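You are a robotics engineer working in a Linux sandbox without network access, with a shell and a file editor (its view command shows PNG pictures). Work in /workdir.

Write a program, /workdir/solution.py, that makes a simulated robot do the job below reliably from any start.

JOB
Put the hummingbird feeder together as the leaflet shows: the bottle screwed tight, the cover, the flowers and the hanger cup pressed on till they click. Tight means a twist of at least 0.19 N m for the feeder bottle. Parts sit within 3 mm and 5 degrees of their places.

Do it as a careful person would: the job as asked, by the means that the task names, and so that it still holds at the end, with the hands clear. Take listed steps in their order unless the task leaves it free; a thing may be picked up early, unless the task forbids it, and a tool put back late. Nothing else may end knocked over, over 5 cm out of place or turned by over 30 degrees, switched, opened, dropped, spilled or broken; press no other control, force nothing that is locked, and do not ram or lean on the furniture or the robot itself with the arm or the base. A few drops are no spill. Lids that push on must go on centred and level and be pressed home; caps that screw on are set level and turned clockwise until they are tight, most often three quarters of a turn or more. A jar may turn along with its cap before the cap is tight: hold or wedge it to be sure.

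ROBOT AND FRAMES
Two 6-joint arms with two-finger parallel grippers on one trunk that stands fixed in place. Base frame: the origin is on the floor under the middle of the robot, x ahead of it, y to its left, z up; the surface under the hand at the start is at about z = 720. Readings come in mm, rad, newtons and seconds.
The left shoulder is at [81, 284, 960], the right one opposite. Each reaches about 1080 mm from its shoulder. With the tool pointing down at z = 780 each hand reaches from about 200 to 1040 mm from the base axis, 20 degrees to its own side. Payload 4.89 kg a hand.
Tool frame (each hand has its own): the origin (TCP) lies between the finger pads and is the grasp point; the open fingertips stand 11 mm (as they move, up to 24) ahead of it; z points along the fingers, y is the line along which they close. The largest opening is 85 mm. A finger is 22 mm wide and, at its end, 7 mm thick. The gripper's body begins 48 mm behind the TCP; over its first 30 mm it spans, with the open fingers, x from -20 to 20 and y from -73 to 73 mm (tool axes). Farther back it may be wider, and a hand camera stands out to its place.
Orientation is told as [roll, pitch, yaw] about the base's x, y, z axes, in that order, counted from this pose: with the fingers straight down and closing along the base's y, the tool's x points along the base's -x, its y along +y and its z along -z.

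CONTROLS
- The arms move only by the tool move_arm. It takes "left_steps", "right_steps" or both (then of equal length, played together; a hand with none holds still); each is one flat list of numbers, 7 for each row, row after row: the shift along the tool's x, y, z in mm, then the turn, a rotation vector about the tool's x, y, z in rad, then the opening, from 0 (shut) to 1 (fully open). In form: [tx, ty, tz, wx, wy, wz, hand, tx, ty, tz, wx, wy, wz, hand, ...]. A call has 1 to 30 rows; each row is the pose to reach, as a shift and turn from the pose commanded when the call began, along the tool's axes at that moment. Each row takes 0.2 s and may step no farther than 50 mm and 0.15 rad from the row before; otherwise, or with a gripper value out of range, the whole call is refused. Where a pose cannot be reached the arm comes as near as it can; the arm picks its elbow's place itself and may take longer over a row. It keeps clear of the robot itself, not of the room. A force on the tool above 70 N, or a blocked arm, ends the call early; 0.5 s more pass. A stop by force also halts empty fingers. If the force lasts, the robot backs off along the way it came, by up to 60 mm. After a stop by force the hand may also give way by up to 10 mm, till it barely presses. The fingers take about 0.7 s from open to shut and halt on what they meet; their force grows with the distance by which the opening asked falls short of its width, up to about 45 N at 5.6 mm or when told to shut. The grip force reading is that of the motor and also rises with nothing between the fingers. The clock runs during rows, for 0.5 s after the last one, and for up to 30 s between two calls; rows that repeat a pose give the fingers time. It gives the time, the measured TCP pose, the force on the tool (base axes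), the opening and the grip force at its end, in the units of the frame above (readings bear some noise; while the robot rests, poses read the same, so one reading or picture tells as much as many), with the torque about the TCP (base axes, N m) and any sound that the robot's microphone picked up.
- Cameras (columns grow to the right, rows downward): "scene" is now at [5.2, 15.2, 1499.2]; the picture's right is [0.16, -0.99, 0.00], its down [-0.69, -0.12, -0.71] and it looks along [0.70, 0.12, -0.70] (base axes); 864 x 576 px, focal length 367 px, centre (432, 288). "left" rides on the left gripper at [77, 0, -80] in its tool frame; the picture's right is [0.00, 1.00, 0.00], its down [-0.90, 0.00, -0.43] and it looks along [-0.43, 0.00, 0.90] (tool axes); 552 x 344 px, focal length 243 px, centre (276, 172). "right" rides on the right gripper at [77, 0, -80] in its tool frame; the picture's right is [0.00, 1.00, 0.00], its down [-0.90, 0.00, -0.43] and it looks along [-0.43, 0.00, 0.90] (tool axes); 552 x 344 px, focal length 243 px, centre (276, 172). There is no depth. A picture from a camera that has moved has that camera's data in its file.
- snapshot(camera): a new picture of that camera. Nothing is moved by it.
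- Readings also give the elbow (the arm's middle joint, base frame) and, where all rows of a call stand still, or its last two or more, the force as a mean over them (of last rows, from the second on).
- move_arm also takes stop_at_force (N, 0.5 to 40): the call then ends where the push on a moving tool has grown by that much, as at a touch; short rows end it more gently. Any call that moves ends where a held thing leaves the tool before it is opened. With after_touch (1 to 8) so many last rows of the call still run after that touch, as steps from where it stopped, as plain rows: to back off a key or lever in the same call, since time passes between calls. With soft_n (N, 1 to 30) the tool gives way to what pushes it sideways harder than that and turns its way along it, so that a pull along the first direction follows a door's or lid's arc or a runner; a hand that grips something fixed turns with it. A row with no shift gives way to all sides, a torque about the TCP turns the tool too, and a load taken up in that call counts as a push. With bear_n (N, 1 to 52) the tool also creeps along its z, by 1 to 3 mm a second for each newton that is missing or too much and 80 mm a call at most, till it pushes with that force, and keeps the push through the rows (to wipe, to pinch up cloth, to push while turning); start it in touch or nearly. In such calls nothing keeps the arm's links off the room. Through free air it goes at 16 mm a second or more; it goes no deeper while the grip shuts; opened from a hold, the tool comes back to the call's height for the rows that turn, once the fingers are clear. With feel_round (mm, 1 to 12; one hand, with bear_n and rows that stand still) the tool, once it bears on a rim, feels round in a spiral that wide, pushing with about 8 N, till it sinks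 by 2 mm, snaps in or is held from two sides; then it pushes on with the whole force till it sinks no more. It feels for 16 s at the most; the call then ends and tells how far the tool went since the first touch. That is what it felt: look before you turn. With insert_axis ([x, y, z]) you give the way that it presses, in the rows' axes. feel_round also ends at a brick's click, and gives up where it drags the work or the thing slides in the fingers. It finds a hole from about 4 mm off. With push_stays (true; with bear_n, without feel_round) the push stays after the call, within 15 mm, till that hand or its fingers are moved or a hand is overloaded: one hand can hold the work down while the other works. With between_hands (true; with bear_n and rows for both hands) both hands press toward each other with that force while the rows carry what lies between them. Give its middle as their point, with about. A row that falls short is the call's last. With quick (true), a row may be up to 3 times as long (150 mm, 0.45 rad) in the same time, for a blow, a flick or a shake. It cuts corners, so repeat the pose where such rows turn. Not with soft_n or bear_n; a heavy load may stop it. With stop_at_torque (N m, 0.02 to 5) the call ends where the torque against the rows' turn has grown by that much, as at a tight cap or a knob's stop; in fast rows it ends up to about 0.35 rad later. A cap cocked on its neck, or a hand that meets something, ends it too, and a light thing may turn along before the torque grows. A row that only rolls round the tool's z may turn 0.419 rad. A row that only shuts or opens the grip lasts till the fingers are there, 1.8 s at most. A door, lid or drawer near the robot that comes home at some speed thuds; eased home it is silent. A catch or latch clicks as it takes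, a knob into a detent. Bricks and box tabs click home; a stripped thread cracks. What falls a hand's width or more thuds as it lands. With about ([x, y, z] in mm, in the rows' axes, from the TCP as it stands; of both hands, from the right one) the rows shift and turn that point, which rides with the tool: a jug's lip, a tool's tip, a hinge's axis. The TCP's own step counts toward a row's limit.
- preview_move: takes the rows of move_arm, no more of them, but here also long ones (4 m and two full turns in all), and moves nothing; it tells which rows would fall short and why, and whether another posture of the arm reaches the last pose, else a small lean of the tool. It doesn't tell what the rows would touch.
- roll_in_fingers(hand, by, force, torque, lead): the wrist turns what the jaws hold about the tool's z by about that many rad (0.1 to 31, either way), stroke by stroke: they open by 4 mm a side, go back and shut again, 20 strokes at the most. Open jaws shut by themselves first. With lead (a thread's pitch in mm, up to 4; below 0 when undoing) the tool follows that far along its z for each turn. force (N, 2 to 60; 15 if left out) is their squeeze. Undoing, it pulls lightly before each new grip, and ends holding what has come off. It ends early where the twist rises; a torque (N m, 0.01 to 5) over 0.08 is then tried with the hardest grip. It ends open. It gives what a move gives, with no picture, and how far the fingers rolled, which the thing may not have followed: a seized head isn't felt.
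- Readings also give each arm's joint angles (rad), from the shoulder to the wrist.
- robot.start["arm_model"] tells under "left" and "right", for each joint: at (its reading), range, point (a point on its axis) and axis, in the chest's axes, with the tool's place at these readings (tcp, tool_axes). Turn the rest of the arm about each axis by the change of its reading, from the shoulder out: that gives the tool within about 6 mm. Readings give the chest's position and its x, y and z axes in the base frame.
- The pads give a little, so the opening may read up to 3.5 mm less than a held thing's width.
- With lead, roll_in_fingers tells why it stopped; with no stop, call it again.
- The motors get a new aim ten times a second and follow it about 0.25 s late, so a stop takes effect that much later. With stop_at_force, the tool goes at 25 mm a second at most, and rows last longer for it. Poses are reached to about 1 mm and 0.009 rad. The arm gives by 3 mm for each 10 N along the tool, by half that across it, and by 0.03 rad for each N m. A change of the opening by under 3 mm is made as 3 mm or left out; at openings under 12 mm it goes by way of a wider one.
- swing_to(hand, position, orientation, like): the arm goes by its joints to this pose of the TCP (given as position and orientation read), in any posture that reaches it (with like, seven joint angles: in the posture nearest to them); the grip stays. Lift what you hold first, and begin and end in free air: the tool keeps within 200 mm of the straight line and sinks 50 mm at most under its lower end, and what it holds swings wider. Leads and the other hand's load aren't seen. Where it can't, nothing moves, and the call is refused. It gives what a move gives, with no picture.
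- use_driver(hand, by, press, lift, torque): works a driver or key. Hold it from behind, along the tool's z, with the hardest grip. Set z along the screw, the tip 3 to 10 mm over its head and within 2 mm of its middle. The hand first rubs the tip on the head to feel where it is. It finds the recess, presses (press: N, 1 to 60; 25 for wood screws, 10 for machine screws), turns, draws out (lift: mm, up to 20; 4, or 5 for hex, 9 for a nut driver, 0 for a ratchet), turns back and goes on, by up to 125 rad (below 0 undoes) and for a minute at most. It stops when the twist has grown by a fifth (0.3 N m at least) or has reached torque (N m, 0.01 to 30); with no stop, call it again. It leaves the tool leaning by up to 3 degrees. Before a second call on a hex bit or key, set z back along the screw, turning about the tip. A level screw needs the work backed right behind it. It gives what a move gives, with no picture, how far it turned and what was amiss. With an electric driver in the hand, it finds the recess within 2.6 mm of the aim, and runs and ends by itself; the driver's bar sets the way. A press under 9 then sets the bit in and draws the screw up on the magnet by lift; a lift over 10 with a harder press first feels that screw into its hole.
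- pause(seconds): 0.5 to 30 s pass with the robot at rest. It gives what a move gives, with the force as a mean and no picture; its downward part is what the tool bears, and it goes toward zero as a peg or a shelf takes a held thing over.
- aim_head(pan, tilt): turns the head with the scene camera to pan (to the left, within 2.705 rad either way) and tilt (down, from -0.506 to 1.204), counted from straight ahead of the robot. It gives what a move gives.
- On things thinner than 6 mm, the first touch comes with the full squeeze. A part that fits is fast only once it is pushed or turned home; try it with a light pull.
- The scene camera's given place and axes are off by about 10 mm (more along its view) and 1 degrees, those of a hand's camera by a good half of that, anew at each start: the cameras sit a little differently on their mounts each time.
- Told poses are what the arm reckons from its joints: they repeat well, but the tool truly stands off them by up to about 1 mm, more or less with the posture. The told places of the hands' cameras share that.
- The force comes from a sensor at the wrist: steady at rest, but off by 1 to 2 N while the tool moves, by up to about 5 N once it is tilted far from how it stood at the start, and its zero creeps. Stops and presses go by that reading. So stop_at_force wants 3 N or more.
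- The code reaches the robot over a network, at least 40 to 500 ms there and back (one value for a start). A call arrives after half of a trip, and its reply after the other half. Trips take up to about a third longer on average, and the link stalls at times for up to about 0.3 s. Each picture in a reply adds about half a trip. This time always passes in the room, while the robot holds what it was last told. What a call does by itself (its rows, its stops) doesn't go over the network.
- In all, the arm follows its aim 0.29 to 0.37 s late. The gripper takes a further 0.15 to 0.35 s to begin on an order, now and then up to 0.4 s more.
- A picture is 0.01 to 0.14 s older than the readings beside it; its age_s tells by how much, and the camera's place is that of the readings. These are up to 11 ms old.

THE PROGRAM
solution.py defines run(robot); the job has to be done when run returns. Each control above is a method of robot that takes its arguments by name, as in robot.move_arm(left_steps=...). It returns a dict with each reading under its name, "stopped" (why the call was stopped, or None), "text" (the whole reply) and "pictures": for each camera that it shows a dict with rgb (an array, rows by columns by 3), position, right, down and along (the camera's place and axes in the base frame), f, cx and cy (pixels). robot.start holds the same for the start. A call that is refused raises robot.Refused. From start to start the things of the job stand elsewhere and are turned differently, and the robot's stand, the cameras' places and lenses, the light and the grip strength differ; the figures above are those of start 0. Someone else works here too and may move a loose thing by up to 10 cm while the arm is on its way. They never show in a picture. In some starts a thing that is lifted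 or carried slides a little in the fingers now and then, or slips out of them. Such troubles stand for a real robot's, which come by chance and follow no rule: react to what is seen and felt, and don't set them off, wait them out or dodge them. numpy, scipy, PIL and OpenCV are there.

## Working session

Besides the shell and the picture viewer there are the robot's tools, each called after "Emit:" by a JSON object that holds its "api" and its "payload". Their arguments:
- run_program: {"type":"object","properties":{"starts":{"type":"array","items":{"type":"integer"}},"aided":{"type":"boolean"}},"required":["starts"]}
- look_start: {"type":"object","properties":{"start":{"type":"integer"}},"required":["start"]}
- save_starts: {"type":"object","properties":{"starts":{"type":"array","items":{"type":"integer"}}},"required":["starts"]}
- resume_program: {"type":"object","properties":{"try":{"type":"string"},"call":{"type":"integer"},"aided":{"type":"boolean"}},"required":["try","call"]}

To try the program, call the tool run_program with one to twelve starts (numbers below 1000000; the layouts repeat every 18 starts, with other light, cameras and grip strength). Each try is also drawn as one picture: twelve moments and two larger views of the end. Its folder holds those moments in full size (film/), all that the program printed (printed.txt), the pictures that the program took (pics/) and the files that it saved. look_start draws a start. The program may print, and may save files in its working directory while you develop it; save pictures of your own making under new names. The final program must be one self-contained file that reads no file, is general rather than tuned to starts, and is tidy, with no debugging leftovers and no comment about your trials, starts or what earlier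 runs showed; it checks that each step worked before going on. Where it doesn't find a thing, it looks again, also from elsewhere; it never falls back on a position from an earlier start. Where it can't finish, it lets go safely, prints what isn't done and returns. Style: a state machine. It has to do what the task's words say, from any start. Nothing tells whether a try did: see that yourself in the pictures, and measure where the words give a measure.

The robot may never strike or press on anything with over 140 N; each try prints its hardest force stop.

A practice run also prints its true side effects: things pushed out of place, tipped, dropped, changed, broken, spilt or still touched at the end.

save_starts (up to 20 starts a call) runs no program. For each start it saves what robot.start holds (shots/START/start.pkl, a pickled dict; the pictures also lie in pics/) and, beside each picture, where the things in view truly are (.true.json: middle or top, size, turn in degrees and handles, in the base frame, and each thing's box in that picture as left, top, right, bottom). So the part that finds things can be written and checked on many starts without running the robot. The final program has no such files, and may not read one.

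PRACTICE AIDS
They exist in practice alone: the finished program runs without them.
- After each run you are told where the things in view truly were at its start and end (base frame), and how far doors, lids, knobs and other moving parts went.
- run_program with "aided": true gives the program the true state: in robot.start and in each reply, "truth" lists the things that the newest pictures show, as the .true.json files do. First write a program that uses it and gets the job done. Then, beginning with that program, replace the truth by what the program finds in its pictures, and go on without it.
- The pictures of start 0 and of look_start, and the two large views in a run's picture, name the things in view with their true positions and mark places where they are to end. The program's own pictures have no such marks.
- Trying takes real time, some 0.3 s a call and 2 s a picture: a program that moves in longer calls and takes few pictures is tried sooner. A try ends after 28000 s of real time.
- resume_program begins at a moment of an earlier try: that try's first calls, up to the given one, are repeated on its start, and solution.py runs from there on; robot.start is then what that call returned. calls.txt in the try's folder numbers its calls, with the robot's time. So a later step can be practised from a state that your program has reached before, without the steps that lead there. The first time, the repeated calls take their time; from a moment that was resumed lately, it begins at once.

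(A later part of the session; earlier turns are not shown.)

```bash
cd /workdir && cat dev/c_vision.py
```

```text
# -------------------------------------------------------------------------------------- vision

TINT_LEVEL = {"red": 0.6, "yellow": 0.42, "clear": 0.22, "white": 0.3}
LEAST_STEP = {"red": 0.25, "yellow": 0.2, "clear": 0.1, "white": 0.15, "dark": 0.12, "hole": 0.2, "black": 0.3}
EDGE_NOISE = 0.35


def sample(image, pixels):
    flat = pixels.reshape(1, -1, 2).astype(np.float32)
    pieces = [cv2.remap(image, flat[:, k:k + 30000], None, cv2.INTER_LINEAR,
                        borderMode=cv2.BORDER_REPLICATE)[0] for k in range(0, flat.shape[1], 30000)]
    return np.concatenate(pieces).reshape(pixels.shape[:-1] + image.shape[2:])


def paint(canvas, pixels, value=1):
    hull = cv2.convexHull(np.clip(pixels, -9000, 9000).astype(np.float32))
    cv2.fillConvexPoly(canvas, np.round(hull * 16).astype(np.int32), value, shift=4)


class View:
    """A picture with its camera's pose, and colour maps measured against the table's wood."""

    def __init__(self, picture, camera, wood=None):
        self.rgb = picture["rgb"].astype(np.float32)
        self.camera, self.focal = camera, picture["f"]
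        self.centre = np.array([picture["cx"], picture["cy"]]) - 0.5
        self.size = np.array(self.rgb.shape[1::-1])
        self.hidden = np.zeros(self.rgb.shape[:2], np.float32)
        r, g, b = np.log(cv2.GaussianBlur(self.rgb, (0, 0), 0.7) + 8).transpose(2, 0, 1)
        if wood is None:
            pixels = self.project(corners(np.arange(500, 1000, 10), np.arange(-350, 600, 10), [TABLE]))
            pixels = pixels[self.shows(pixels)]
            wood = [np.median(sample(channel, pixels)) for channel in (r - g, b - g, g)]
        self.wood = wood
        warm, blue, bright = r - g - wood[0], b - g - wood[1], g - wood[2]
        grey = np.minimum(blue - warm, 0.6)
        self.maps = {"red": np.minimum(warm, 1.3),
                     "yellow": np.minimum(-blue - 1.5 * np.maximum(warm, 0), 1.0),
                     "clear": grey + np.minimum(bright + 0.6, 0),
                     "white": grey + np.minimum(bright + 0.5, 0),
                     "black": grey - 0.5 * bright,
                     "dark": -r,
                     "hole": -np.log(np.maximum(np.exp(r) - np.exp(g), 0) + 25)}

    def project(self, points):
        own = self.camera.inner(points)
        return self.centre + self.focal * own[..., :2] / np.maximum(own[..., 2:], 5.0)

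    def scale_at(self, point):
        """Pixels to the millimetre."""
        return self.focal / max(self.camera.inner(point)[2], 20.0)

    def rays(self, pixels):
        flat = (pixels - self.centre) / self.focal
        return np.concatenate([flat, np.ones(flat.shape[:-1] + (1,))], axis=-1)

    def point_at(self, pixel, z):
        ray = self.camera.R @ self.rays(pixel)
        return self.camera.p + ray * (z - self.camera.p[2]) / min(ray[2], -0.05)

    def shows(self, pixels, border=3):
        inside = np.all((pixels > border) & (pixels < self.size - 1 - border), axis=-1)
        return inside & (sample(self.hidden, pixels) < 0.5)

    def without(self, solids, margin=2):
        """The same view, blind wherever these solids appear."""
        cover = np.zeros_like(self.hidden)
        for solid in solids:
            ahead = solid[self.camera.inner(solid)[:, 2] > 10]
            if len(ahead) > 2:
                paint(cover, self.project(ahead))
        grown = cv2.dilate(cover, cv2.getStructuringElement(cv2.MORPH_ELLIPSE, (2 * margin + 1,) * 2))
        view = object.__new__(View)
        view.__dict__ = dict(self.__dict__, hidden=np.maximum(self.hidden, grown))
        return view

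    def mask(self, tint):
        return np.clip((self.maps[tint] / TINT_LEVEL[tint] - 1) * 2 + 0.5, 0, 1) * (1 - self.hidden)


def solids_of(*things):
    return [thing.pose.outer(solid) for thing in things for solid in thing.shape.solids]


def outline(view, solids, pose):
    """Points (own axes) on the outline of a union of convex solids, and their normals in the picture."""
    hulls = []
    for solid in solids:
        pixels = view.project(pose.outer(solid))
        order = cv2.convexHull(pixels.astype(np.float32), returnPoints=False)[:, 0]
        sides = np.roll(pixels[order], -1, axis=0) - pixels[order]
        hulls.append((solid[order], pixels[order], length(sides), unit(sides[:, ::-1] * (1, -1))))
    points, normals = [], []
    for hull in hulls:
        corner, _, lengths, normal = hull
        along = np.concatenate([[0], np.cumsum(lengths)])
        steps = np.linspace(0, along[-1], int(np.clip(along[-1] / 2.5, 16, 160)), endpoint=False)
        k = np.minimum(np.searchsorted(along, steps, "right") - 1, len(corner) - 1)
        share = (steps - along[k]) / (lengths[k] + 1e-9)
        own = corner[k] + share[:, None] * (np.roll(corner, -1, axis=0)[k] - corner[k])
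        pixels, free = view.project(pose.outer(own)), np.ones(len(k), bool)
        for other in hulls:
            if other is not hull:
                free &= (pixels @ other[3].T - np.sum(other[1] * other[3], axis=1)).max(axis=1) > 0.7
        points.append(own[free])
        normals.append(normal[k][free])
    return np.vstack(points), np.vstack(normals)


def find_edges(view, tint, pixels, normals, reach):
    """Where, along each normal, the tint falls off; nan where it doesn't."""
    offsets = np.arange(-reach - 3, reach + 3.1, 0.5)
    profile = sample(view.maps[tint], pixels[:, None] + offsets[:, None] * normals[:, None])
    total = np.concatenate([np.zeros((len(pixels), 1)), np.cumsum(profile, axis=1)], axis=1)
    mean = (total[:, 5:] - total[:, :-5]) / 5
    fall = mean[:, :-6] - mean[:, 6:]
    offsets = offsets[5:-5]
    best = np.argmax(np.minimum(fall, 4 * LEAST_STEP[tint] + 0.2 * fall)
                     * (1 - 0.4 * (offsets / (reach + 1)) ** 2), axis=1)
    found = fall[np.arange(len(best)), best] > LEAST_STEP[tint]
    edge, near = offsets[best], np.linspace(-2.5, 2.5, 11)
    for _ in range(2):
        colours = sample(view.rgb, pixels[:, None] + (edge[:, None] + near)[..., None] * normals[:, None])
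        outer = colours[:, -2:].mean(axis=1, keepdims=True)
        contrast = colours[:, :2].mean(axis=1, keepdims=True) - outer
        inside = np.sum((colours - outer) * contrast, axis=2) / (np.sum(contrast ** 2, axis=2) + 1e-6)
        edge = edge + 5.5 * (np.clip(inside, 0, 1).mean(axis=1) - 0.5)
    return np.where(found & view.shows(pixels + edge[:, None] * normals), edge, np.nan)


def freedom(shifts=(), turns=()):
    """Ways in which a pose may be wrong, each a vector as long as its likely error."""
    return np.array([[*v, 0, 0, 0] for v in shifts] + [[0, 0, 0, *v] for v in turns], float).T


@dataclass
class Fit:
    pose: Pose
    support: float      # share of the visible outline that lies on an edge
    seen: float         # share of the outline that is visible
    surprise: float     # how far the pose moved, in likely errors


def fit_outline(view, shape, pose, ways, reaches=(6, 3, 2, 2), details=False):
    """Moves a pose in the given ways till the shape's outline lies on edges of the picture."""
    curves = [] if shape.tint == "dark" else [(shape.tint, shape.solids)]
    curves += [(shape.tint, [ring]) for ring in shape.rings if view.scale_at(pose.p) > 0.7]
    curves += [("hole" if shape.tint == "red" else "dark", [rim]) for rim in shape.holes if details]
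    curves += [("yellow", solids_of(Thing(FLOWER, flower))) for flower in shape.flowers if details]
    start, pivot, amounts = pose, pose.p + shape.middle * pose.z, np.zeros(ways.shape[1])
    support = seen = 0.0
    for reach in reaches:
        points, normals, targets, whole = [], [], [], 0
        for tint, solids in curves:
            own, normal = outline(view, solids, pose)
            pixels = view.project(pose.outer(own))
            whole += len(own)
            shown = view.shows(pixels)
            if shown.any():
                own, normal, pixels = own[shown], normal[shown], pixels[shown]
                points.append(own)
                normals.append(normal)
                targets.append(np.sum(pixels * normal, axis=1) + find_edges(view, tint, pixels, normal, reach))
        if not points:
            return Fit(start, 0.0, 0.0, 0.0)
        points, normals, targets = np.vstack(points), np.vstack(normals), np.concatenate(targets)
        visible, found = len(points), np.isfinite(targets)
        points, normals, targets = points[found], normals[found], targets[found]
        if len(points) < 6:
            return Fit(start, 0.0, visible / whole, 0.0)
        for softness in (reach / 2, reach / 3, reach / 4):
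            world = pose.outer(points)
            own = view.camera.inner(world)
            miss = np.sum(view.project(world) * normals, axis=1) - targets
            slope = np.column_stack([normals, -np.sum(normals * own[:, :2], axis=1) / own[:, 2]])
            slope = slope * view.focal / own[:, 2:] @ view.camera.R.T
            middle = pose.p + shape.middle * pose.z
            jacobian = np.hstack([slope, np.cross(world - middle, slope)]) @ ways
            weight = min(1.0, 40 / len(miss)) / EDGE_NOISE ** 2 / (1 + (miss / softness) ** 2)
            amounts -= np.linalg.solve(jacobian.T * weight @ jacobian + np.eye(len(amounts)),
                                       jacobian.T @ (weight * miss) + amounts)
            change = ways @ amounts
            pose = start.turned(turn(change[3:]), pivot).shifted(change[:3])
        miss = np.sum(view.project(pose.outer(points)) * normals, axis=1) - targets
        support, seen = np.exp(-(miss / 1.2) ** 2).sum() / visible, visible / whole
    return Fit(pose, support, seen, length(amounts))


def overlaps(view, shape, poses, slack):
    """For each pose: how well its silhouette covers a patch of the tint, at the best shift near by."""
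    middle = poses[0].p + shape.middle * poses[0].z
    centre, scale = view.project(middle), view.scale_at(middle)
    zoom = 9.0 / (shape.radius * scale)
    extent = max(np.abs(view.project(pose.outer(solid)) - centre).max()
                 for pose in poses for solid in shape.solids)
    half, play = int(min(extent * zoom, 70)) + 5, int(slack * scale * zoom)
    to_window = np.hstack([zoom * np.eye(2), (half + play - zoom * centre)[:, None]])
    mask, known = (cv2.warpAffine(cv2.GaussianBlur(image, (0, 0), max(0.4 / zoom, 0.3)), to_window,
                                  (2 * (half + play) + 1,) * 2)
                   for image in (view.mask(shape.tint), 1 - view.hidden))
    results = []
    for pose in poses:
        fine = np.zeros((4 * (2 * half + 1),) * 2, np.float32)
        for solid in shape.solids:
            paint(fine, ((view.project(pose.outer(solid)) - centre) * zoom + half) * 4 + 1.5)
        body = cv2.resize(fine, (2 * half + 1,) * 2, interpolation=cv2.INTER_AREA)
        around = cv2.dilate(body, cv2.getStructuringElement(cv2.MORPH_ELLIPSE, (9, 9))) - body
        common, stray, area = (cv2.matchTemplate(image, kernel, cv2.TM_CCORR)
                               for image, kernel in ((mask, body), (mask, around), (known, body)))
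        share = common / (np.maximum(area, 0.75 * body.sum()) + stray + 1e-6)
        row, column = np.unravel_index(np.argmax(share), share.shape)
        own = pose.p + shape.middle * pose.z
        moved = view.point_at(view.project(own) + (np.array([column, row]) - play) / zoom, own[2])
        results.append((float(share[row, column]), pose.shifted(moved - own)))
    return results


def top_view(view, image, z, step, area):
    """An image as seen from straight above on the plane at this height, and its pixels' places."""
    xs, ys = (np.arange(low, high, step) for low, high in area)
    places = np.stack([*np.meshgrid(xs, ys, indexing="ij"), np.full((len(xs), len(ys)), z)], axis=-1)
    pixels = view.project(places)
    return sample(image, pixels), view.shows(pixels, 0), places


def peaks(response, least, spacing, most):
    highest = cv2.dilate(response, np.ones((spacing, spacing)))
    found = np.argwhere((response == highest) & (response > least))
    chosen = []
    for index in found[np.argsort(-response[tuple(found.T)])]:
        if all(np.abs(index - other).max() > spacing / 2 for other in chosen):
            chosen.append(tuple(index))
        if len(chosen) == most:
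            break
    return chosen


def table_freedom(shape, pose, slack=20.0):
    lying = abs(pose.z[2]) < 0.98
    turns = [0.4 * Z] * bool(lying or shape.holes or shape.flowers) + [0.4 * pose.z] * (len(shape.spins) > 1)
    return freedom([slack * X, slack * Y], turns)


def with_hole_yaw(view, shape, pose):
    """The pose turned, by as little as will do, till holes fall on dark spots and flowers on yellow ones."""
    yaws = np.arange(-180, 180) * DEG if shape.flowers else np.arange(-45, 45) * DEG
    turns = np.array([pose.R @ turn(yaw * Z) for yaw in yaws])
    evidence = -0.1 * np.abs(yaws)
    for rim in shape.holes:
        pixels = view.project(pose.p + (rim + rim.mean(axis=0)) / 2 @ turns.transpose(0, 2, 1))
        dark = sample(view.maps["hole"], pixels)
        evidence += np.mean(np.clip(dark - np.median(dark), 0, 0.8) * view.shows(pixels), axis=1)
    for flower in shape.flowers:
        pixels = view.project(pose.p + flower.outer(circle(10, 23, count=16)) @ turns.transpose(0, 2, 1))
        evidence += np.mean(sample(view.mask("yellow"), pixels), axis=1)
    return Pose(pose.p, turns[np.argmax(evidence)])


def with_spoke_yaw(view, pose):
    """The dish's pose turned so that a spoke lies along its x."""
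    yaws = np.arange(-30, 30) * DEG
    points = np.array([[r * heading(yaw + k * 60 * DEG) + RING_Z * Z for k in range(6) for r in (65, 69, 73)]
                       for yaw in yaws])
    pixels = view.project(pose.outer(points))
    red = sample(view.maps["red"], pixels) * view.shows(pixels)
    profile = np.convolve(np.tile(red.sum(axis=1), 3), np.hanning(9), "same")[len(yaws):2 * len(yaws)]
    return Pose(pose.p, pose.R @ turn(yaws[np.argmax(profile)] * Z))


def with_details(view, shape, pose, slack=20.0):
    """The dish or the cover fitted closely, with its turn from the spokes or holes."""
    pose = with_spoke_yaw(view, pose) if shape is DISH else with_hole_yaw(view, shape, pose)
    return fit_outline(view, shape, pose, table_freedom(shape, pose, slack), (2, 2), True)


def detect_feeder(view, shape, area):
    """The dish, whatever sits on it, is found by its perch ring: a thin red line."""
    step = 2.5
    top, shown, places = top_view(view, view.maps["red"], TABLE + RING_Z, step,
                                  [(low - 90, high + 90) for low, high in area])
    lines = np.clip((top - cv2.GaussianBlur(top, (0, 0), 3)) / 0.12, 0, 1) * shown
    radii = step * np.hypot(*np.mgrid[-36:37, -36:37])
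    ring = (np.abs(radii - RING_RADIUS) < 2.2).astype(np.float32)
    response = cv2.filter2D(lines.astype(np.float32), -1, ring / ring.sum(), borderType=cv2.BORDER_CONSTANT)
    things = []
    for index in peaks(response, 0.25, 15, 3):
        pose = resting(shape, places[index])
        fit = fit_outline(view, shape, pose, table_freedom(DISH, pose), (4, 2, 2))
        if fit.seen > 0.3 and fit.support > 0.35:
            score = 0.3 + (min(response[index], 0.7) + fit.support) / 2.5
            things.append(Thing(shape, with_details(view, shape, fit.pose).pose, score))
    return things


def detect_part(view, shape, area):
    step = shape.radius / 4
    mask = cv2.GaussianBlur(view.mask(shape.tint), (0, 0), 1.0)
    top, shown, places = top_view(view, mask, TABLE + min(shape.middle, shape.radius), step, area)
    top *= shown
    response = cv2.GaussianBlur(top, (0, 0), 2.5) - 0.8 * cv2.GaussianBlur(top, (0, 0), 7)
    things = []
    for index in peaks(response, 0.15, 7, shape.count + 4):
        poses = [resting(shape, places[index], tilt, yaw, spin) for tilt in shape.tilts
                 for yaw in (shape.yaws if 0.1 < tilt < 3 else [0.0])
                 for spin in (shape.spins[:1] if 0.1 < tilt < 3 else shape.spins)]
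        matches = sorted(overlaps(view, shape, poses, 1.5 * shape.radius), key=lambda match: -match[0])
        if matches[0][0] < 0.45:
            continue
        tried, rivals = [], []
        for share, pose in matches:
            if share > matches[0][0] - 0.2 and len(tried) < 5 and all(pose.z @ z < 0.85 for z in tried):
                tried.append(pose.z)
                rivals.append(settle(view, shape, pose))
        things.append(max(rivals, key=lambda thing: thing.score))
    return [thing for thing in things if thing.score > (0.5 if shape is LEAFLET else 0.6)]


def settle(view, shape, pose):
    """A resting thing fitted from a rough pose, and scored."""
    fit = fit_outline(view, shape, pose, table_freedom(shape, pose))
    if len(shape.spins) > 1:
        poses = [Pose(fit.pose.p, fit.pose.R @ turn(spin * Z)) for spin in shape.spins]
        pose = max(overlaps(view, shape, poses, 3), key=lambda match: match[0])[1]
        fit = fit_outline(view, shape, pose, table_freedom(shape, pose), (3, 2))
    if fit.seen < 0.55 or fit.support < 0.3:
        return Thing(shape, fit.pose)
    pose = with_details(view, shape, fit.pose).pose if shape.holes else fit.pose
    return Thing(shape, pose, (overlaps(view, shape, [pose], 0)[0][0] + fit.support) / 2)


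def edge_contrast(view, shape, pose):
    """How clearly the edges of a block's top show, from 0 to 1."""
    half, steps = shape.boxes[0][1], np.linspace(-0.9, 0.9, 12)[:, None]
    pairs = [[side * (half[k] + d) * np.eye(3)[k] + steps * half[1 - k] * np.eye(3)[1 - k] + shape.middle * Z
              for k in (0, 1) for side in (-1, 1)] for d in (-2.5, 2.5)]
    inner, outer = sample(view.maps["dark"], view.project(pose.outer(np.array(pairs))))
    return np.mean(np.minimum(np.abs(inner - outer) / 0.2, 1))


def detect_block(view, shape, area):
    """The wooden blocks hardly differ from the table: they are found by their dark holes."""
    step = np.ptp(shape.holes[0][:, 1]) / 6
    top, shown, places = top_view(view, view.maps["dark"], TABLE + shape.middle, step, area)
    plain = top_view(view, np.maximum(view.mask("red"), view.hidden), TABLE + shape.middle, step, area)[0]
    plain = cv2.GaussianBlur(np.maximum(plain, ~shown), (0, 0), 5) < 0.25
    response = (cv2.GaussianBlur(top, (0, 0), 1.5) - cv2.GaussianBlur(top, (0, 0), 4)) * plain
    spots = [places[index] for index in peaks(response, 0.08, 9, 40 if shape is RACK else 10)]
    if shape is RACK:
        poses = [resting(shape, (a + b) / 2, yaw=bearing(b - a)) for a, b in combinations(spots, 2)
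                 if abs(length(b - a) - 150) < 9
                 and all(length(np.array(spots) - (a + k * (b - a) / 3)).min() < 6 for k in (1, 2))]
    else:
        poses = [resting(shape, spot) for spot in spots]
    things = []
    for pose in poses:
        fit = fit_outline(view, shape, pose, table_freedom(shape, pose), (4, 2), True)
        if fit.seen > 0.7 and fit.support > 0.5:
            yaws = [0.0] if shape is RACK else np.arange(0, 90, 3) * DEG
            pose = max((Pose(fit.pose.p, fit.pose.R @ turn(yaw * Z)) for yaw in yaws),
                       key=lambda pose: edge_contrast(view, shape, pose))
            things.append(Thing(shape, pose, (fit.support + edge_contrast(view, shape, pose)) / 2))
    return [thing for thing in things if thing.score > 0.55]


def detect(view, shapes, area=TABLE_AREA):
    """The things of these shapes that rest on the table. Each one found hides what is in its outline."""
    found = []
    for shape in shapes:
        finder = detect_block if shape.tint == "dark" else detect_feeder if shape.rings else detect_part
        things = [thing for thing in finder(view, shape, area)
                  if all(low - 40 < c < high + 40 for c, (low, high) in zip(thing.middle, area))]
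        things = distinct(things)[:shape.count]
        if things and shape is not FLOWER:
            view = view.without(solids_of(*things), 1)
        found += things
    return found


def distinct(things):
    kept = []
    for thing in sorted(things, key=lambda thing: -thing.score):
        if all(length(level(thing.middle - other.middle)) > 1.5 * thing.shape.radius for other in kept):
            kept.append(thing)
    return kept


def pads_place(pictures, mount, wood):
    """Where the TCP is in a hand camera's axes, from the open fingers that stand still in its pictures."""
    view = View(dict(pictures[0], rgb=np.median([picture["rgb"] for picture in pictures], axis=0)), mount, wood)
    fits = [fit_outline(view, OPEN_PADS, Pose(start), freedom(8 * np.eye(3)), (16, 8, 4, 2, 2))
            for start in (0 * X, 7 * X, -7 * X, 7 * Y, -7 * Y, 7 * Z, -7 * Z)]
    best = max(fits, key=lambda fit: fit.support * fit.seen)
    return mount.inner(best.pose.p) if best.support > 0.4 else None


def fit_mount(mount, shots, tcp):
    """A hand camera's pose on the tool, such that its (tool pose, view, things) shots agree."""
    sights = [(k, tool, view.rays(view.project(thing.middle)), thing)
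              for k, (tool, view, things) in enumerate(shots) for thing in things]
    rivals = np.array([[a[0] != b[0] and a[3].shape is b[3].shape for b in sights] for a in sights])
    shot_of = np.array([sight[0] for sight in sights])

    def changed(change):
        return mount @ Pose(change[:3], turn(change[3:]))

    def places(change):
        cameras = [tool @ changed(change) for tool, _, _ in shots]
        starts = np.array([cameras[k].p for k in shot_of])
        rays = np.array([cameras[k].R @ ray for k, _, ray, _ in sights])
        drops = np.array([sight[3].middle[2] for sight in sights]) - starts[:, 2]
        return (starts + rays * (drops / rays[:, 2])[:, None])[:, :2]

    change, likely = np.zeros(6), np.repeat([8.0, 1.5 * DEG], 3)
    for reach in (70, 25, 8, 3):
        found = places(change) if sights else np.zeros((0, 2))
        apart = np.where(rivals, length(found[:, None] - found[None]), np.inf)
        pairs = np.array([(i, j) for i, j in combinations(range(len(sights)), 2) if apart[i, j] < reach
                          and apart[i, j] == apart[i, shot_of == shot_of[j]].min()])
        if len(pairs) < 6:
            return mount, 0
        noise = reach / 6

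        def misses(change):
            found = places(change)
            anchor = [] if tcp is None else np.tile(changed(change).outer(tcp), 16) / 0.6
            return np.concatenate([(found[pairs[:, 0]] - found[pairs[:, 1]]).ravel() / noise, anchor, change / likely])

        change = least_squares(misses, change, x_scale=likely, loss="cauchy", f_scale=1.5).x
    return changed(change), len(pairs)


def agreed(sightings, hints):
    """The things that several pictures agree on. Hints are rough sightings that add weight."""
    things = []
    for shape in {thing.shape: None for thing in sightings + hints}:
        groups = []
        for thing in sorted((t for t in sightings if t.shape is shape), key=lambda t: -t.score):
            near = [group for group in groups if length(level(group[0].middle - thing.middle)) < 25]
            near[0].append(thing) if near else groups.append([thing])
        rough = [hint for hint in hints if hint.shape is shape]
        weighed = [(sum(t.score - 0.55 for t in group)
                    + 0.2 * any(length(hint.middle - group[0].middle) < 60 for hint in rough), group[0])
                   for group in groups]
        weighed += [(0.14, hint) for hint in rough
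                    if all(length(hint.middle - group[0].middle) >= 60 for group in groups)]
        weighed.sort(key=lambda pair: -pair[0])
        things += [thing for weight, thing in weighed[:shape.count] if weight > 0.13]
    return things


def fit_held(view, shape, tool, expected):
    """The pose of a thing between the fingers, which may have slid or swung from the expected one."""
    def ways(shift, slide, swing):
        across = [unit(v - expected.z * (v @ expected.z)) for v in (np.cross(tool.y, expected.z), tool.y)]
        return freedom([shift * unit(np.cross(tool.y, Z)), 0.7 * tool.y, slide * Z],
                       [1.5 * DEG * across[0], swing * DEG * across[1]]
                       + [0.3 * expected.z] * (shape in (FLOWER, COVER)))

    def fitted(pose, ways, reaches):
        if shape is FLOWER:
            poses = [Pose(pose.p, pose.R @ turn(spin * DEG * Z)) for spin in range(-36, 36, 9)]
            pose = max(poses, key=lambda pose: fit_outline(view, shape, pose, ways, reaches[:2]).support)
        fit = fit_outline(view, shape, pose, ways, reaches)
        if shape is COVER:
            fit.pose = fit_outline(view, shape, with_hole_yaw(view, shape, fit.pose), ways, (2, 2), True).pose
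        return fit

    best = fitted(expected, ways(1.5, 0.15 if shape is FLOWER else 0.7, 2), (6, 3, 2, 2))
    if best.support < 0.7 or best.surprise > 3.5:
        pads = tool.outer(12 * Z)
        for sunk, swing in [(0, 0), (0, -12), (0, 12), (0, -25), (0, 25), (6, 0), (-6, 0), (14, 0)]:
            pose = expected.turned(turn(swing * DEG * tool.y), pads).shifted(-sunk * Z)
            fit = fitted(pose, ways(3, 6, 10), (16, 8, 4, 2, 2))
            if fit.support > 1.12 * best.support and fit.seen > 0.7 * best.seen:
                best = fit
    return best
```

```bash
cd /workdir && cat dev/d_arm.py dev/e_plan.py
```

```text
# ---------------------------------------------------------------------------------------- arms

UPPER_ARM, FOREARM, SIDE_OFFSET, WRIST_LINK, TOOL_LENGTH = 425.0, 392.0, 134.0, 100.0, 242.0
JOINT_LOW = np.array([-2.0, -1.0, 0.3, -0.2, 0.45, -2.95])
JOINT_HIGH = np.array([2.0, 1.9, 2.6, 4.0, 2.7, 2.95])
FULL_GAP = 85.0


class Setback(Exception):
    """A step did not work out."""


class Link:
    """The robot, with its newest readings and the clicks heard so far."""

    def __init__(self, robot):
        self.robot, self.readings, self.clicks = robot, dict(robot.start), 0

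    def call(self, control, **arguments):
        try:
            reply = getattr(self.robot, control)(**arguments)
        except self.robot.Refused as refusal:
            raise Setback(f"{control} was refused: {refusal}") from refusal
        self.readings.update(reply)
        for line in reply["text"].splitlines():
            self.clicks += "heard" in line and ("snap" in line or "click" in line)
        return reply


def camera_pose(picture):
    axes = np.stack([picture["right"], picture["down"], picture["along"]], axis=1)
    return Pose(picture["position"], Rotation.from_matrix(axes).as_matrix())


def hand_balls(gap):
    """Balls (x, y, z, radius, in the tool's axes) that fill fingers, gripper and camera."""
    tip, half = fingertip(gap), gap / 2
    balls = []
    for side in (-1, 1):
        balls += [(x, side * y, z, 0) for x in (-11, -4, 4, 11) for y in (half, half + 7.5)
                  for z in (tip, tip - 9, tip - 18, tip - 28)]
        balls += [(0, side * (half + 8), tip - 26, 8), (0, side * (half + 10), tip - 46, 14)]
        balls += [(0, side * y, -66, 22) for y in (14, 22 + 0.19 * gap, 28 + 0.29 * gap)]
        balls += [(76, side * 16, -88, 22)]
    balls += [(0, 0, -100, 44), (45, 0, -100, 22), (0, 0, -140, 46), (0, 0, -190, 52)]
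    return np.array(balls, float)


def load_balls(thing):
    """Points on a held thing, in the same form."""
    rings = [circle(r, z, count=max(8, int(r / 2.5))) for r, z0, z1 in thing.shape.drums
             for z in np.linspace(z0, z1, 2 + int((z1 - z0) / 30))]
    points = thing.pose.outer(np.vstack(rings))
    return np.column_stack([points, np.zeros(len(points))])


class Arm:
    def __init__(self, link, name):
        self.link, self.name = link, name
        self.side = 1 if name == "left" else -1
        self.base = np.array([60.0, 420.0 * self.side, 960.0])
        self.opening = min(self.gap, FULL_GAP)
        self.mount = self.pose.inverse() @ camera_pose(link.readings["pictures"][name])
        self.calibrated, self.wood = False, None
        self.load = None        # the held thing, in the tool's axes

    def reading(self, name):
        return np.array(self.link.readings[f"{self.name}_{name}"], float)

    @property
    def pose(self):
        return Pose(self.reading("position"),
                    Rotation.from_euler("xyz", self.reading("orientation")).as_matrix() @ DOWN)

    @property
    def gap(self):
        return float(self.reading("finger_gap"))

    @property
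    def joints(self):
        return np.delete(self.reading("joint angles"), 2)

    @property
    def held(self):
        return Thing(self.load.shape, self.pose @ self.load.pose)

    def solve(self, pose):
        """Joint angles for a pose of the tool, or None where the arm has no comfortable posture."""
        wrist = pose.p - TOOL_LENGTH * pose.z - self.base
        out = np.hypot(wrist[0], wrist[1])
        if out < 280:
            return None
        pan = bearing(wrist) + self.side * np.arcsin(SIDE_OFFSET / out)
        rest = turn(-pan * Z) @ pose.R @ DOWN
        pitch = np.arctan2(rest[0, 2], rest[2, 2])
        r = np.sqrt(out ** 2 - SIDE_OFFSET ** 2) - WRIST_LINK * np.cos(pitch)
        z = wrist[2] + WRIST_LINK * np.sin(pitch)
        cosine = (r * r + z * z - UPPER_ARM ** 2 - FOREARM ** 2) / (2 * UPPER_ARM * FOREARM)
        elbow = np.arccos(np.clip(cosine, -1, 1))
        lift = np.arctan2(r, z) - np.arctan2(FOREARM * np.sin(elbow), UPPER_ARM + FOREARM * cosine)
        joints = np.array([-self.side * pan, lift, elbow, lift + elbow - pitch,
                           np.pi / 2 - self.side * np.arcsin(np.clip(rest[1, 2], -1, 1)),
                           self.side * np.arctan2(rest[1, 0], rest[1, 1])])
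        return joints if np.all((joints > JOINT_LOW) & (joints < JOINT_HIGH)) else None

    def chain(self, joints):
        """The tool's pose at these joint angles, and balls that fill forearm and wrist."""
        pan, pitch = turn(-self.side * joints[0] * Z), joints[1] + joints[2] - joints[3]
        R = (pan @ turn(pitch * Y) @ turn(self.side * (joints[4] - np.pi / 2) * X)
             @ turn(self.side * joints[5] * Z) @ DOWN)
        elbow = UPPER_ARM * turn(joints[1] * Y)[:, 2]
        end = elbow + FOREARM * turn((joints[1] + joints[2]) * Y)[:, 2]
        offset = end - self.side * SIDE_OFFSET * Y
        wrist = offset + WRIST_LINK * turn(pitch * Y)[:, 0]
        centres = self.base + np.array([*np.linspace(elbow, end, 6), (end + offset) / 2, offset, wrist]) @ pan.T
        return Pose(centres[-1] + TOOL_LENGTH * R[:, 2], R), np.column_stack([centres, np.full(9, 66.0)])

    def balls(self, joints, gap, load=None):
        """Balls that fill the arm, its hand and what it holds."""
        pose, arm = self.chain(joints)
        hand = np.vstack([hand_balls(gap)] + ([load_balls(load)] if load else []))
        return np.vstack([np.column_stack([pose.outer(hand[:, :3]), hand[:, 3]]), arm])

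    def strain(self, joints):
        """How awkward a posture is."""
        return (8 * max(0.0, 0.7 - joints[2]) + 0.4 * joints[5] ** 2 + 2 * (joints[4] - np.pi / 2) ** 2
                + 2 * max(0.0, 1.4 - joints[3]) + 4 * max(0.0, joints[2] - 2.2))

    def play(self, poses, **options):
        """One call through these poses. Gives why it was stopped, if it was."""
        back = self.pose.inverse()
        steps = [float(number) for step in (back @ pose for pose in poses)
                 for number in (*step.p, *turn_vector(step.R), self.opening / FULL_GAP)]
        return self.link.call("move_arm", **{f"{self.name}_steps": steps}, **options)["stopped"]

    def follow(self, path):
        """Goes along a path through free air."""
        for first in range(0, len(path), 28):
            piece = path[first:first + 28]
            stopped = self.play(piece + piece[-1:] * 2)
            if not stopped and 4 < length(self.pose.p - piece[-1].p) < 30:
                stopped = self.play(piece[-1:] * 2)
            if stopped or length(self.pose.p - piece[-1].p) > 12 or self.pose.angle_to(piece[-1]) > 0.06:
                raise Setback(f"the {self.name} arm fell short ({stopped})")

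    def move(self, goal):
        self.follow(line(self.pose, goal))

    def feel(self, goal, force, step=5.0):
        """Goes straight toward the goal. Tells whether it was stopped by a touch."""
        path = line(self.pose, goal, step)
        for first in range(0, len(path), 29):
            piece = path[first:first + 29]
            if self.play(piece + piece[-1:], stop_at_force=force):
                return True
        return False

    def press(self, force, rows=10, **options):
        """Pushes straight down with this force."""
        pose = self.pose
        return self.play([pose] * rows, bear_n=force, insert_axis=[float(c) for c in -Z @ pose.R], **options)

    def set_gap(self, gap):
        self.opening = float(np.clip(gap, 0, FULL_GAP))
        self.link.call("move_arm", **{f"{self.name}_steps": [0.0] * 6 + [self.opening / FULL_GAP]})

    def view(self, picture, tool, gap):
        """A picture of this hand's camera, blind where the fingers are."""
        view = View(picture, tool @ self.mount, self.wood)
        self.wood = view.wood
        return view.without([tool.outer(solid) for solid in finger_solids(gap)], 3)

    def photograph(self):
        return self.link.call("snapshot", camera=self.name)["pictures"][self.name], self.pose, self.gap

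    def look(self):
        return self.view(*self.photograph())


def line(start, goal, step=40.0):
    count = int(max(length(goal.p - start.p) / step, start.angle_to(goal) / 0.13)) + 1
    return [start.toward(goal, (k + 1) / count) for k in range(count)]


# ------------------------------------------------------------------------------------ planning

CARRY_FLOOR = TABLE + 64        # nothing that lies on the table stands this high
WORK_PLACE = np.array([560.0, 60.0, TABLE])
OUT_OF_REACH = -999.0
BACK_WALL, SIDE_LIMITS = 1230.0, (-760.0, 800.0)


class Room:
    """What an arm has to keep clear of."""

    def __init__(self, things, balls):
        self.things, self.balls = things, balls

    def clearance(self, balls):
        centres, radii = balls[:, :3], balls[:, 3]
        low, high = (centres - radii[:, None]).min(axis=0), (centres + radii[:, None]).max(axis=0)
        gaps = [60.0, 3 * (low[2] - TABLE), BACK_WALL - high[0], low[1] - SIDE_LIMITS[0], SIDE_LIMITS[1] - high[1]]
        for thing in self.things:
            near = length(centres - thing.middle) - radii < (400 if thing.shape is LEAFLET else 165)
            if near.any():
                margin = 6 if thing.shape is LEAFLET else 0
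                gaps.append((thing.distance(centres[near]) - radii[near]).min() - margin)
        apart = length(centres[:, None] - self.balls[None, :, :3]) - radii[:, None] - self.balls[None, :, 3]
        return min(*gaps, apart.min(initial=99.0) - 10)

    def along(self, arm, poses, gap, load=None):
        """The least clearance at these poses; far below zero if one is out of reach."""
        postures = [arm.solve(pose) for pose in poses]
        if any(joints is None for joints in postures):
            return OUT_OF_REACH
        return min(self.clearance(arm.balls(joints, gap, load)) for joints in postures)


def raised(arm, pose, z):
    """The pose lifted to this height, and drawn in as far as the arm's reach asks."""
    pose = pose.shifted(max(0.0, z - pose.p[2]) * Z)
    inward = unit(level(arm.base - pose.p))
    return next((near for near in (pose.shifted(d * inward) for d in range(0, 200, 10))
                 if arm.solve(near) is not None), pose)


def swing(arm, start, goal, straight):
    """From one pose to another, the tool turning as it does when the joints move evenly."""
    ends = [arm.joints if arm.solve(start) is None else arm.solve(start), arm.solve(goal)]
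    if ends[1] is None:
        return None
    count = int(max(length(goal.p - start.p) / 40, np.abs(ends[1] - ends[0])[3:].max() / 0.13)) + 1
    while True:
        shares = np.arange(1, count + 1) / count
        path = [arm.chain(ends[0] + share * (ends[1] - ends[0]))[0] for share in shares]
        if straight:
            path = [Pose(start.p + share * (goal.p - start.p), pose.R) for share, pose in zip(shares, path)]
        if all(length(b.p - a.p) < 45 and a.angle_to(b) < 0.135 for a, b in zip([start] + path, path)):
            return path
        count += 1 + count // 8


def route(arm, goal, room):
    """The lowest path to the goal that stays clear: up, across and down."""
    start, gap = arm.pose, max(arm.gap, arm.opening)
    at_ends = [room.clearance(arm.balls(arm.joints, gap, arm.load)), room.along(arm, [goal], gap, arm.load)]
    if arm.solve(goal) is None:
        raise Setback(f"the {arm.name} arm can't get there")
    if arm.solve(start) is None:
        at_ends[0] = OUT_OF_REACH
    far = length(level(goal.p - start.p)) > 25 or start.angle_to(goal) > 0.3
    for rise, straight in product((0, 20, 45, 75, 110, 160, 220, 300), (True, False)):
        height = (min if rise == 0 else max)(start.p[2], goal.p[2]) + max(rise - 20, 0)
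        up, down = raised(arm, start, height), raised(arm, goal, height)
        across = swing(arm, up, down, straight)
        if across is None or room.along(arm, across, gap, arm.load) < (18 if far else np.clip(min(at_ends) - 3, -5, 18)):
            continue
        lowest = min((balls[:, 2] - balls[:, 3]).min()
                     for balls in (arm.balls(arm.solve(pose), gap, arm.load) for pose in across))
        legs = [line(start, up, 20), line(down, goal, 20)]
        if (lowest > CARRY_FLOOR or not far) and all(
                room.along(arm, leg, gap, arm.load) > min(10, end - 3)
                for leg, end in zip(legs, at_ends)):
            return line(start, up) + [up] + across + [down] + line(down, goal)
    raise Setback(f"no clear way for the {arm.name} arm")


def viewpoint(arm, target, distance, room, roll=0.0, leans=(0, 10, 20, 30, 40, 50)):
    """A pose from which the hand camera sees the target above the fingers, or None."""
    outward = bearing(target - arm.base)
    for lean, aside in product(leans, (0, 30, -30, 60, -60)):
        R = turn((outward + aside * DEG) * Z) @ turn(-lean * DEG * Y) @ turn(roll * Z) @ DOWN
        pose = Pose(target - R @ arm.mount.outer(distance * unit(np.array([0, -0.17, 1.0]))), R)
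        if room.along(arm, [pose], max(arm.gap, arm.opening), arm.load) > 25:
            return pose
    return None


@dataclass
class Grasp:
    pose: Pose
    width: float
    opening: float
    cost: float
    direct: bool        # the part can be fitted from this grasp, without laying it down anew

    @property
    def standoff(self):
        away = Z - self.pose.z
        return self.pose.shifted(away * 78 / away[2])


def pinch(point, closing, approach, lean, width, bite):
    """The tool's pose with its fingertips so far past the point, leaning about the closing line."""
    z = turn(lean * DEG * closing) @ approach
    return Pose(point - (fingertip(width) - bite) * z, axes_from(z, np.cross(closing, z)))


def standing_grasps(thing):
    shape, foot = thing.shape, thing.pose.p
    for k in range(24):
        closing = heading(k * 15 * DEG + (bearing(thing.pose.x) if shape is DISH else 0))
        for lean in (0, 10, -10, 20, -20, 30, -30, 40, -40):
            sine, cosine, cost = abs(np.sin(lean * DEG)), np.cos(lean * DEG), abs(lean) / 3
            if shape is DISH and k % 4 == 2 and abs(lean) <= 30:
                for side in (-1, 1):
                    point = foot + side * 56 * closing + 22 * Z
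                    yield Grasp(pinch(point, closing, -Z, lean, 3.3, 8.5), 3.3, 19, cost, True)
            elif shape is COVER and abs(lean) <= 30:
                point = foot + (PLATE_TOP + 2 + 10 * cosine + 11 * sine) * Z
                yield Grasp(pinch(point, closing, -Z, lean, 41, 10), 41, 62, cost, True)
            elif shape is CUP and abs(lean) <= 30:
                yield Grasp(pinch(thing.middle, closing, -Z, lean, 48, 12), 48, 68, cost, True)
            elif shape is FLOWER and thing.pose.z[2] > 0:
                bite = min(8.5, (10.3 - 9 * sine) / cosine)
                pose = pinch(thing.middle, closing, -Z, lean, 30, bite)
                yield Grasp(pose.shifted(2 * np.sign(pose.x[2].round(3)) * pose.x), 30, 46, cost, True)
            elif shape is FLOWER and abs(lean) == 40:
                pose = pinch(level(foot) + (TABLE + 4.8) * Z, closing, -Z, lean, 15, 0)
                yield Grasp(pose.shifted(9 * np.sign(pose.x[2]) * pose.x), 15, 32, 0, False)


def lying_grasps(thing):
    shape, axis = thing.shape, thing.pose.z
    width, opening, places, bites, best_lean = {BOTTLE: (55, 72, (112, 90, 65), (19, 11), 45),
                                                CUP: (48, 66, (24.5,), (15, 9), 45),
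                                                FLOWER: (30, 44, (22.6,), (6,), 35)}[shape]
    across = unit(np.cross(Z, axis))
    for place, bite, roll, lean, side in product(places, bites, (0, 10, -10, 20, -20, 30, -30),
                                                 (best_lean + 7, best_lean, best_lean - 7, 15, 0, -20, -35), (1, -1)):
        rolled = turn(roll * DEG * axis)
        pose = pinch(thing.pose.p + place * axis, side * rolled @ across, -rolled @ Z, side * lean, width, bite)
        direct = abs(lean - best_lean) < 8 and place == places[0] and (shape is FLOWER or pose.x[2] > 0)
        cost = (abs(lean - best_lean) / 2 if direct else abs(lean) / 8) + abs(roll) / 3 + (bites[0] - bite) / 2
        yield Grasp(pose, width, opening, cost, direct)


def best_grasp(arm, thing, room, follow_up, turning=0.0):
    """The cheapest grasp that the arm can make, or None. follow_up(grasp) is the cost of what comes after."""
    candidates = []
    for grasp in lying_grasps(thing) if 0.3 < thing.tilt < 2.8 else standing_grasps(thing):
        joints = arm.solve(grasp.pose)
        if joints is not None:
            grasp.cost += arm.strain(joints) + 25 * (not grasp.direct) + turning * arm.pose.angle_to(grasp.pose)
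            candidates.append(grasp)
    best = None
    for grasp in sorted(candidates, key=lambda grasp: grasp.cost):
        limit = best.cost if best else np.inf
        if grasp.cost > limit - 2:
            break
        clear = room.along(arm, [grasp.pose], grasp.opening)
        if clear > 2.5:
            clear = min(clear, room.along(arm, [grasp.pose], grasp.width),
                        room.along(arm, [grasp.pose.toward(grasp.standoff, k) for k in (0.2, 0.5, 1)], grasp.opening))
        if clear > 2.5 and grasp.cost + 60 / clear < limit:
            grasp.cost += 60 / clear + follow_up(grasp)
            if grasp.cost < limit:
                best = grasp
    return best


def upright_poses(pose, foot, yaws):
    """A thing stood upright on this point by the shortest turn, then turned about its axis."""
    R = turn_onto(pose.z, Z) @ pose.R
    return [Pose(foot, turn((yaw - bearing(R[:, 0])) * Z) @ R) for yaw in yaws]


def lying_poses(arm, load, place):
    """Poses in which a held thing can be left at this place, handy for the next grasp."""
    shape, axis = load.shape, load.pose.z
    tilts = {BOTTLE: (90,), CUP: (90,), FLOWER: (62, 90)}.get(shape, (0,))
    if shape is FLOWER and axis[2] < -0.93:
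        tilts = (0,)
    poses = []
    for tilt, aside, drop in product(np.array(tilts) * DEG, np.arange(-75, 76, 25) * DEG, (0, 3, 6)):
        up = np.cos(tilt) * axis + np.sin(tilt) * unit(axis * axis[2] - Z)
        R = turn_onto(up, Z) @ load.pose.R
        R = turn((bearing(arm.base - place) + aside - bearing(R[:, 2] if tilt else R[:, 0])) * Z) @ R
        poses.append(on_table(shape, place, R).shifted(drop * Z))
    return poses


def best_placing(arm, load, poses, room, gap, turning=0.0):
    """The cost and the best of these poses of a held thing; an endless cost if none will do."""
    best, options = (np.inf, None), []
    for pose in poses:
        tool = pose @ load.pose.inverse()
        joints = arm.solve(tool)
        if joints is not None and tool.z[2] < -0.5 and arm.solve(tool.shifted(45 * Z)) is not None:
            options.append((arm.strain(joints) + turning * arm.pose.angle_to(tool) + pose.p[2] - poses[0].p[2],
                            joints, pose))
    for cost, joints, pose in sorted(options, key=lambda option: option[0]):
        if cost < best[0] - 0.2:
            clear = room.clearance(arm.balls(joints, gap))
            if clear > 0.7 and cost + 12 / clear < best[0]:
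                best = cost + 12 / clear, pose
    return best


def free_places(things, near, radius):
    """Places on the table round which this radius is free, the roomiest and nearest first."""
    places = corners(np.arange(540, 821, 20), np.arange(-260, 461, 20), [TABLE + 15])
    room = np.min([thing.distance(places) for thing in things] + [np.full(len(places), 999.0)], axis=0) - radius
    worth = np.minimum(room, 35) - 0.15 * length(level(places - near))
    return [level(places[k]) + TABLE * Z for k in np.argsort(-worth) if room[k] > 8]


def is_good_place(place, things):
    """Whether the dish stands about as well where it is as it would anywhere else."""
    better = free_places(things, WORK_PLACE, 90)
    return not better or (place[0] > 530 and all(thing.distance(place[None] + 15 * Z) > 100 for thing in things)
                          and length(place - WORK_PLACE) < length(better[0] - WORK_PLACE) + 40)
```

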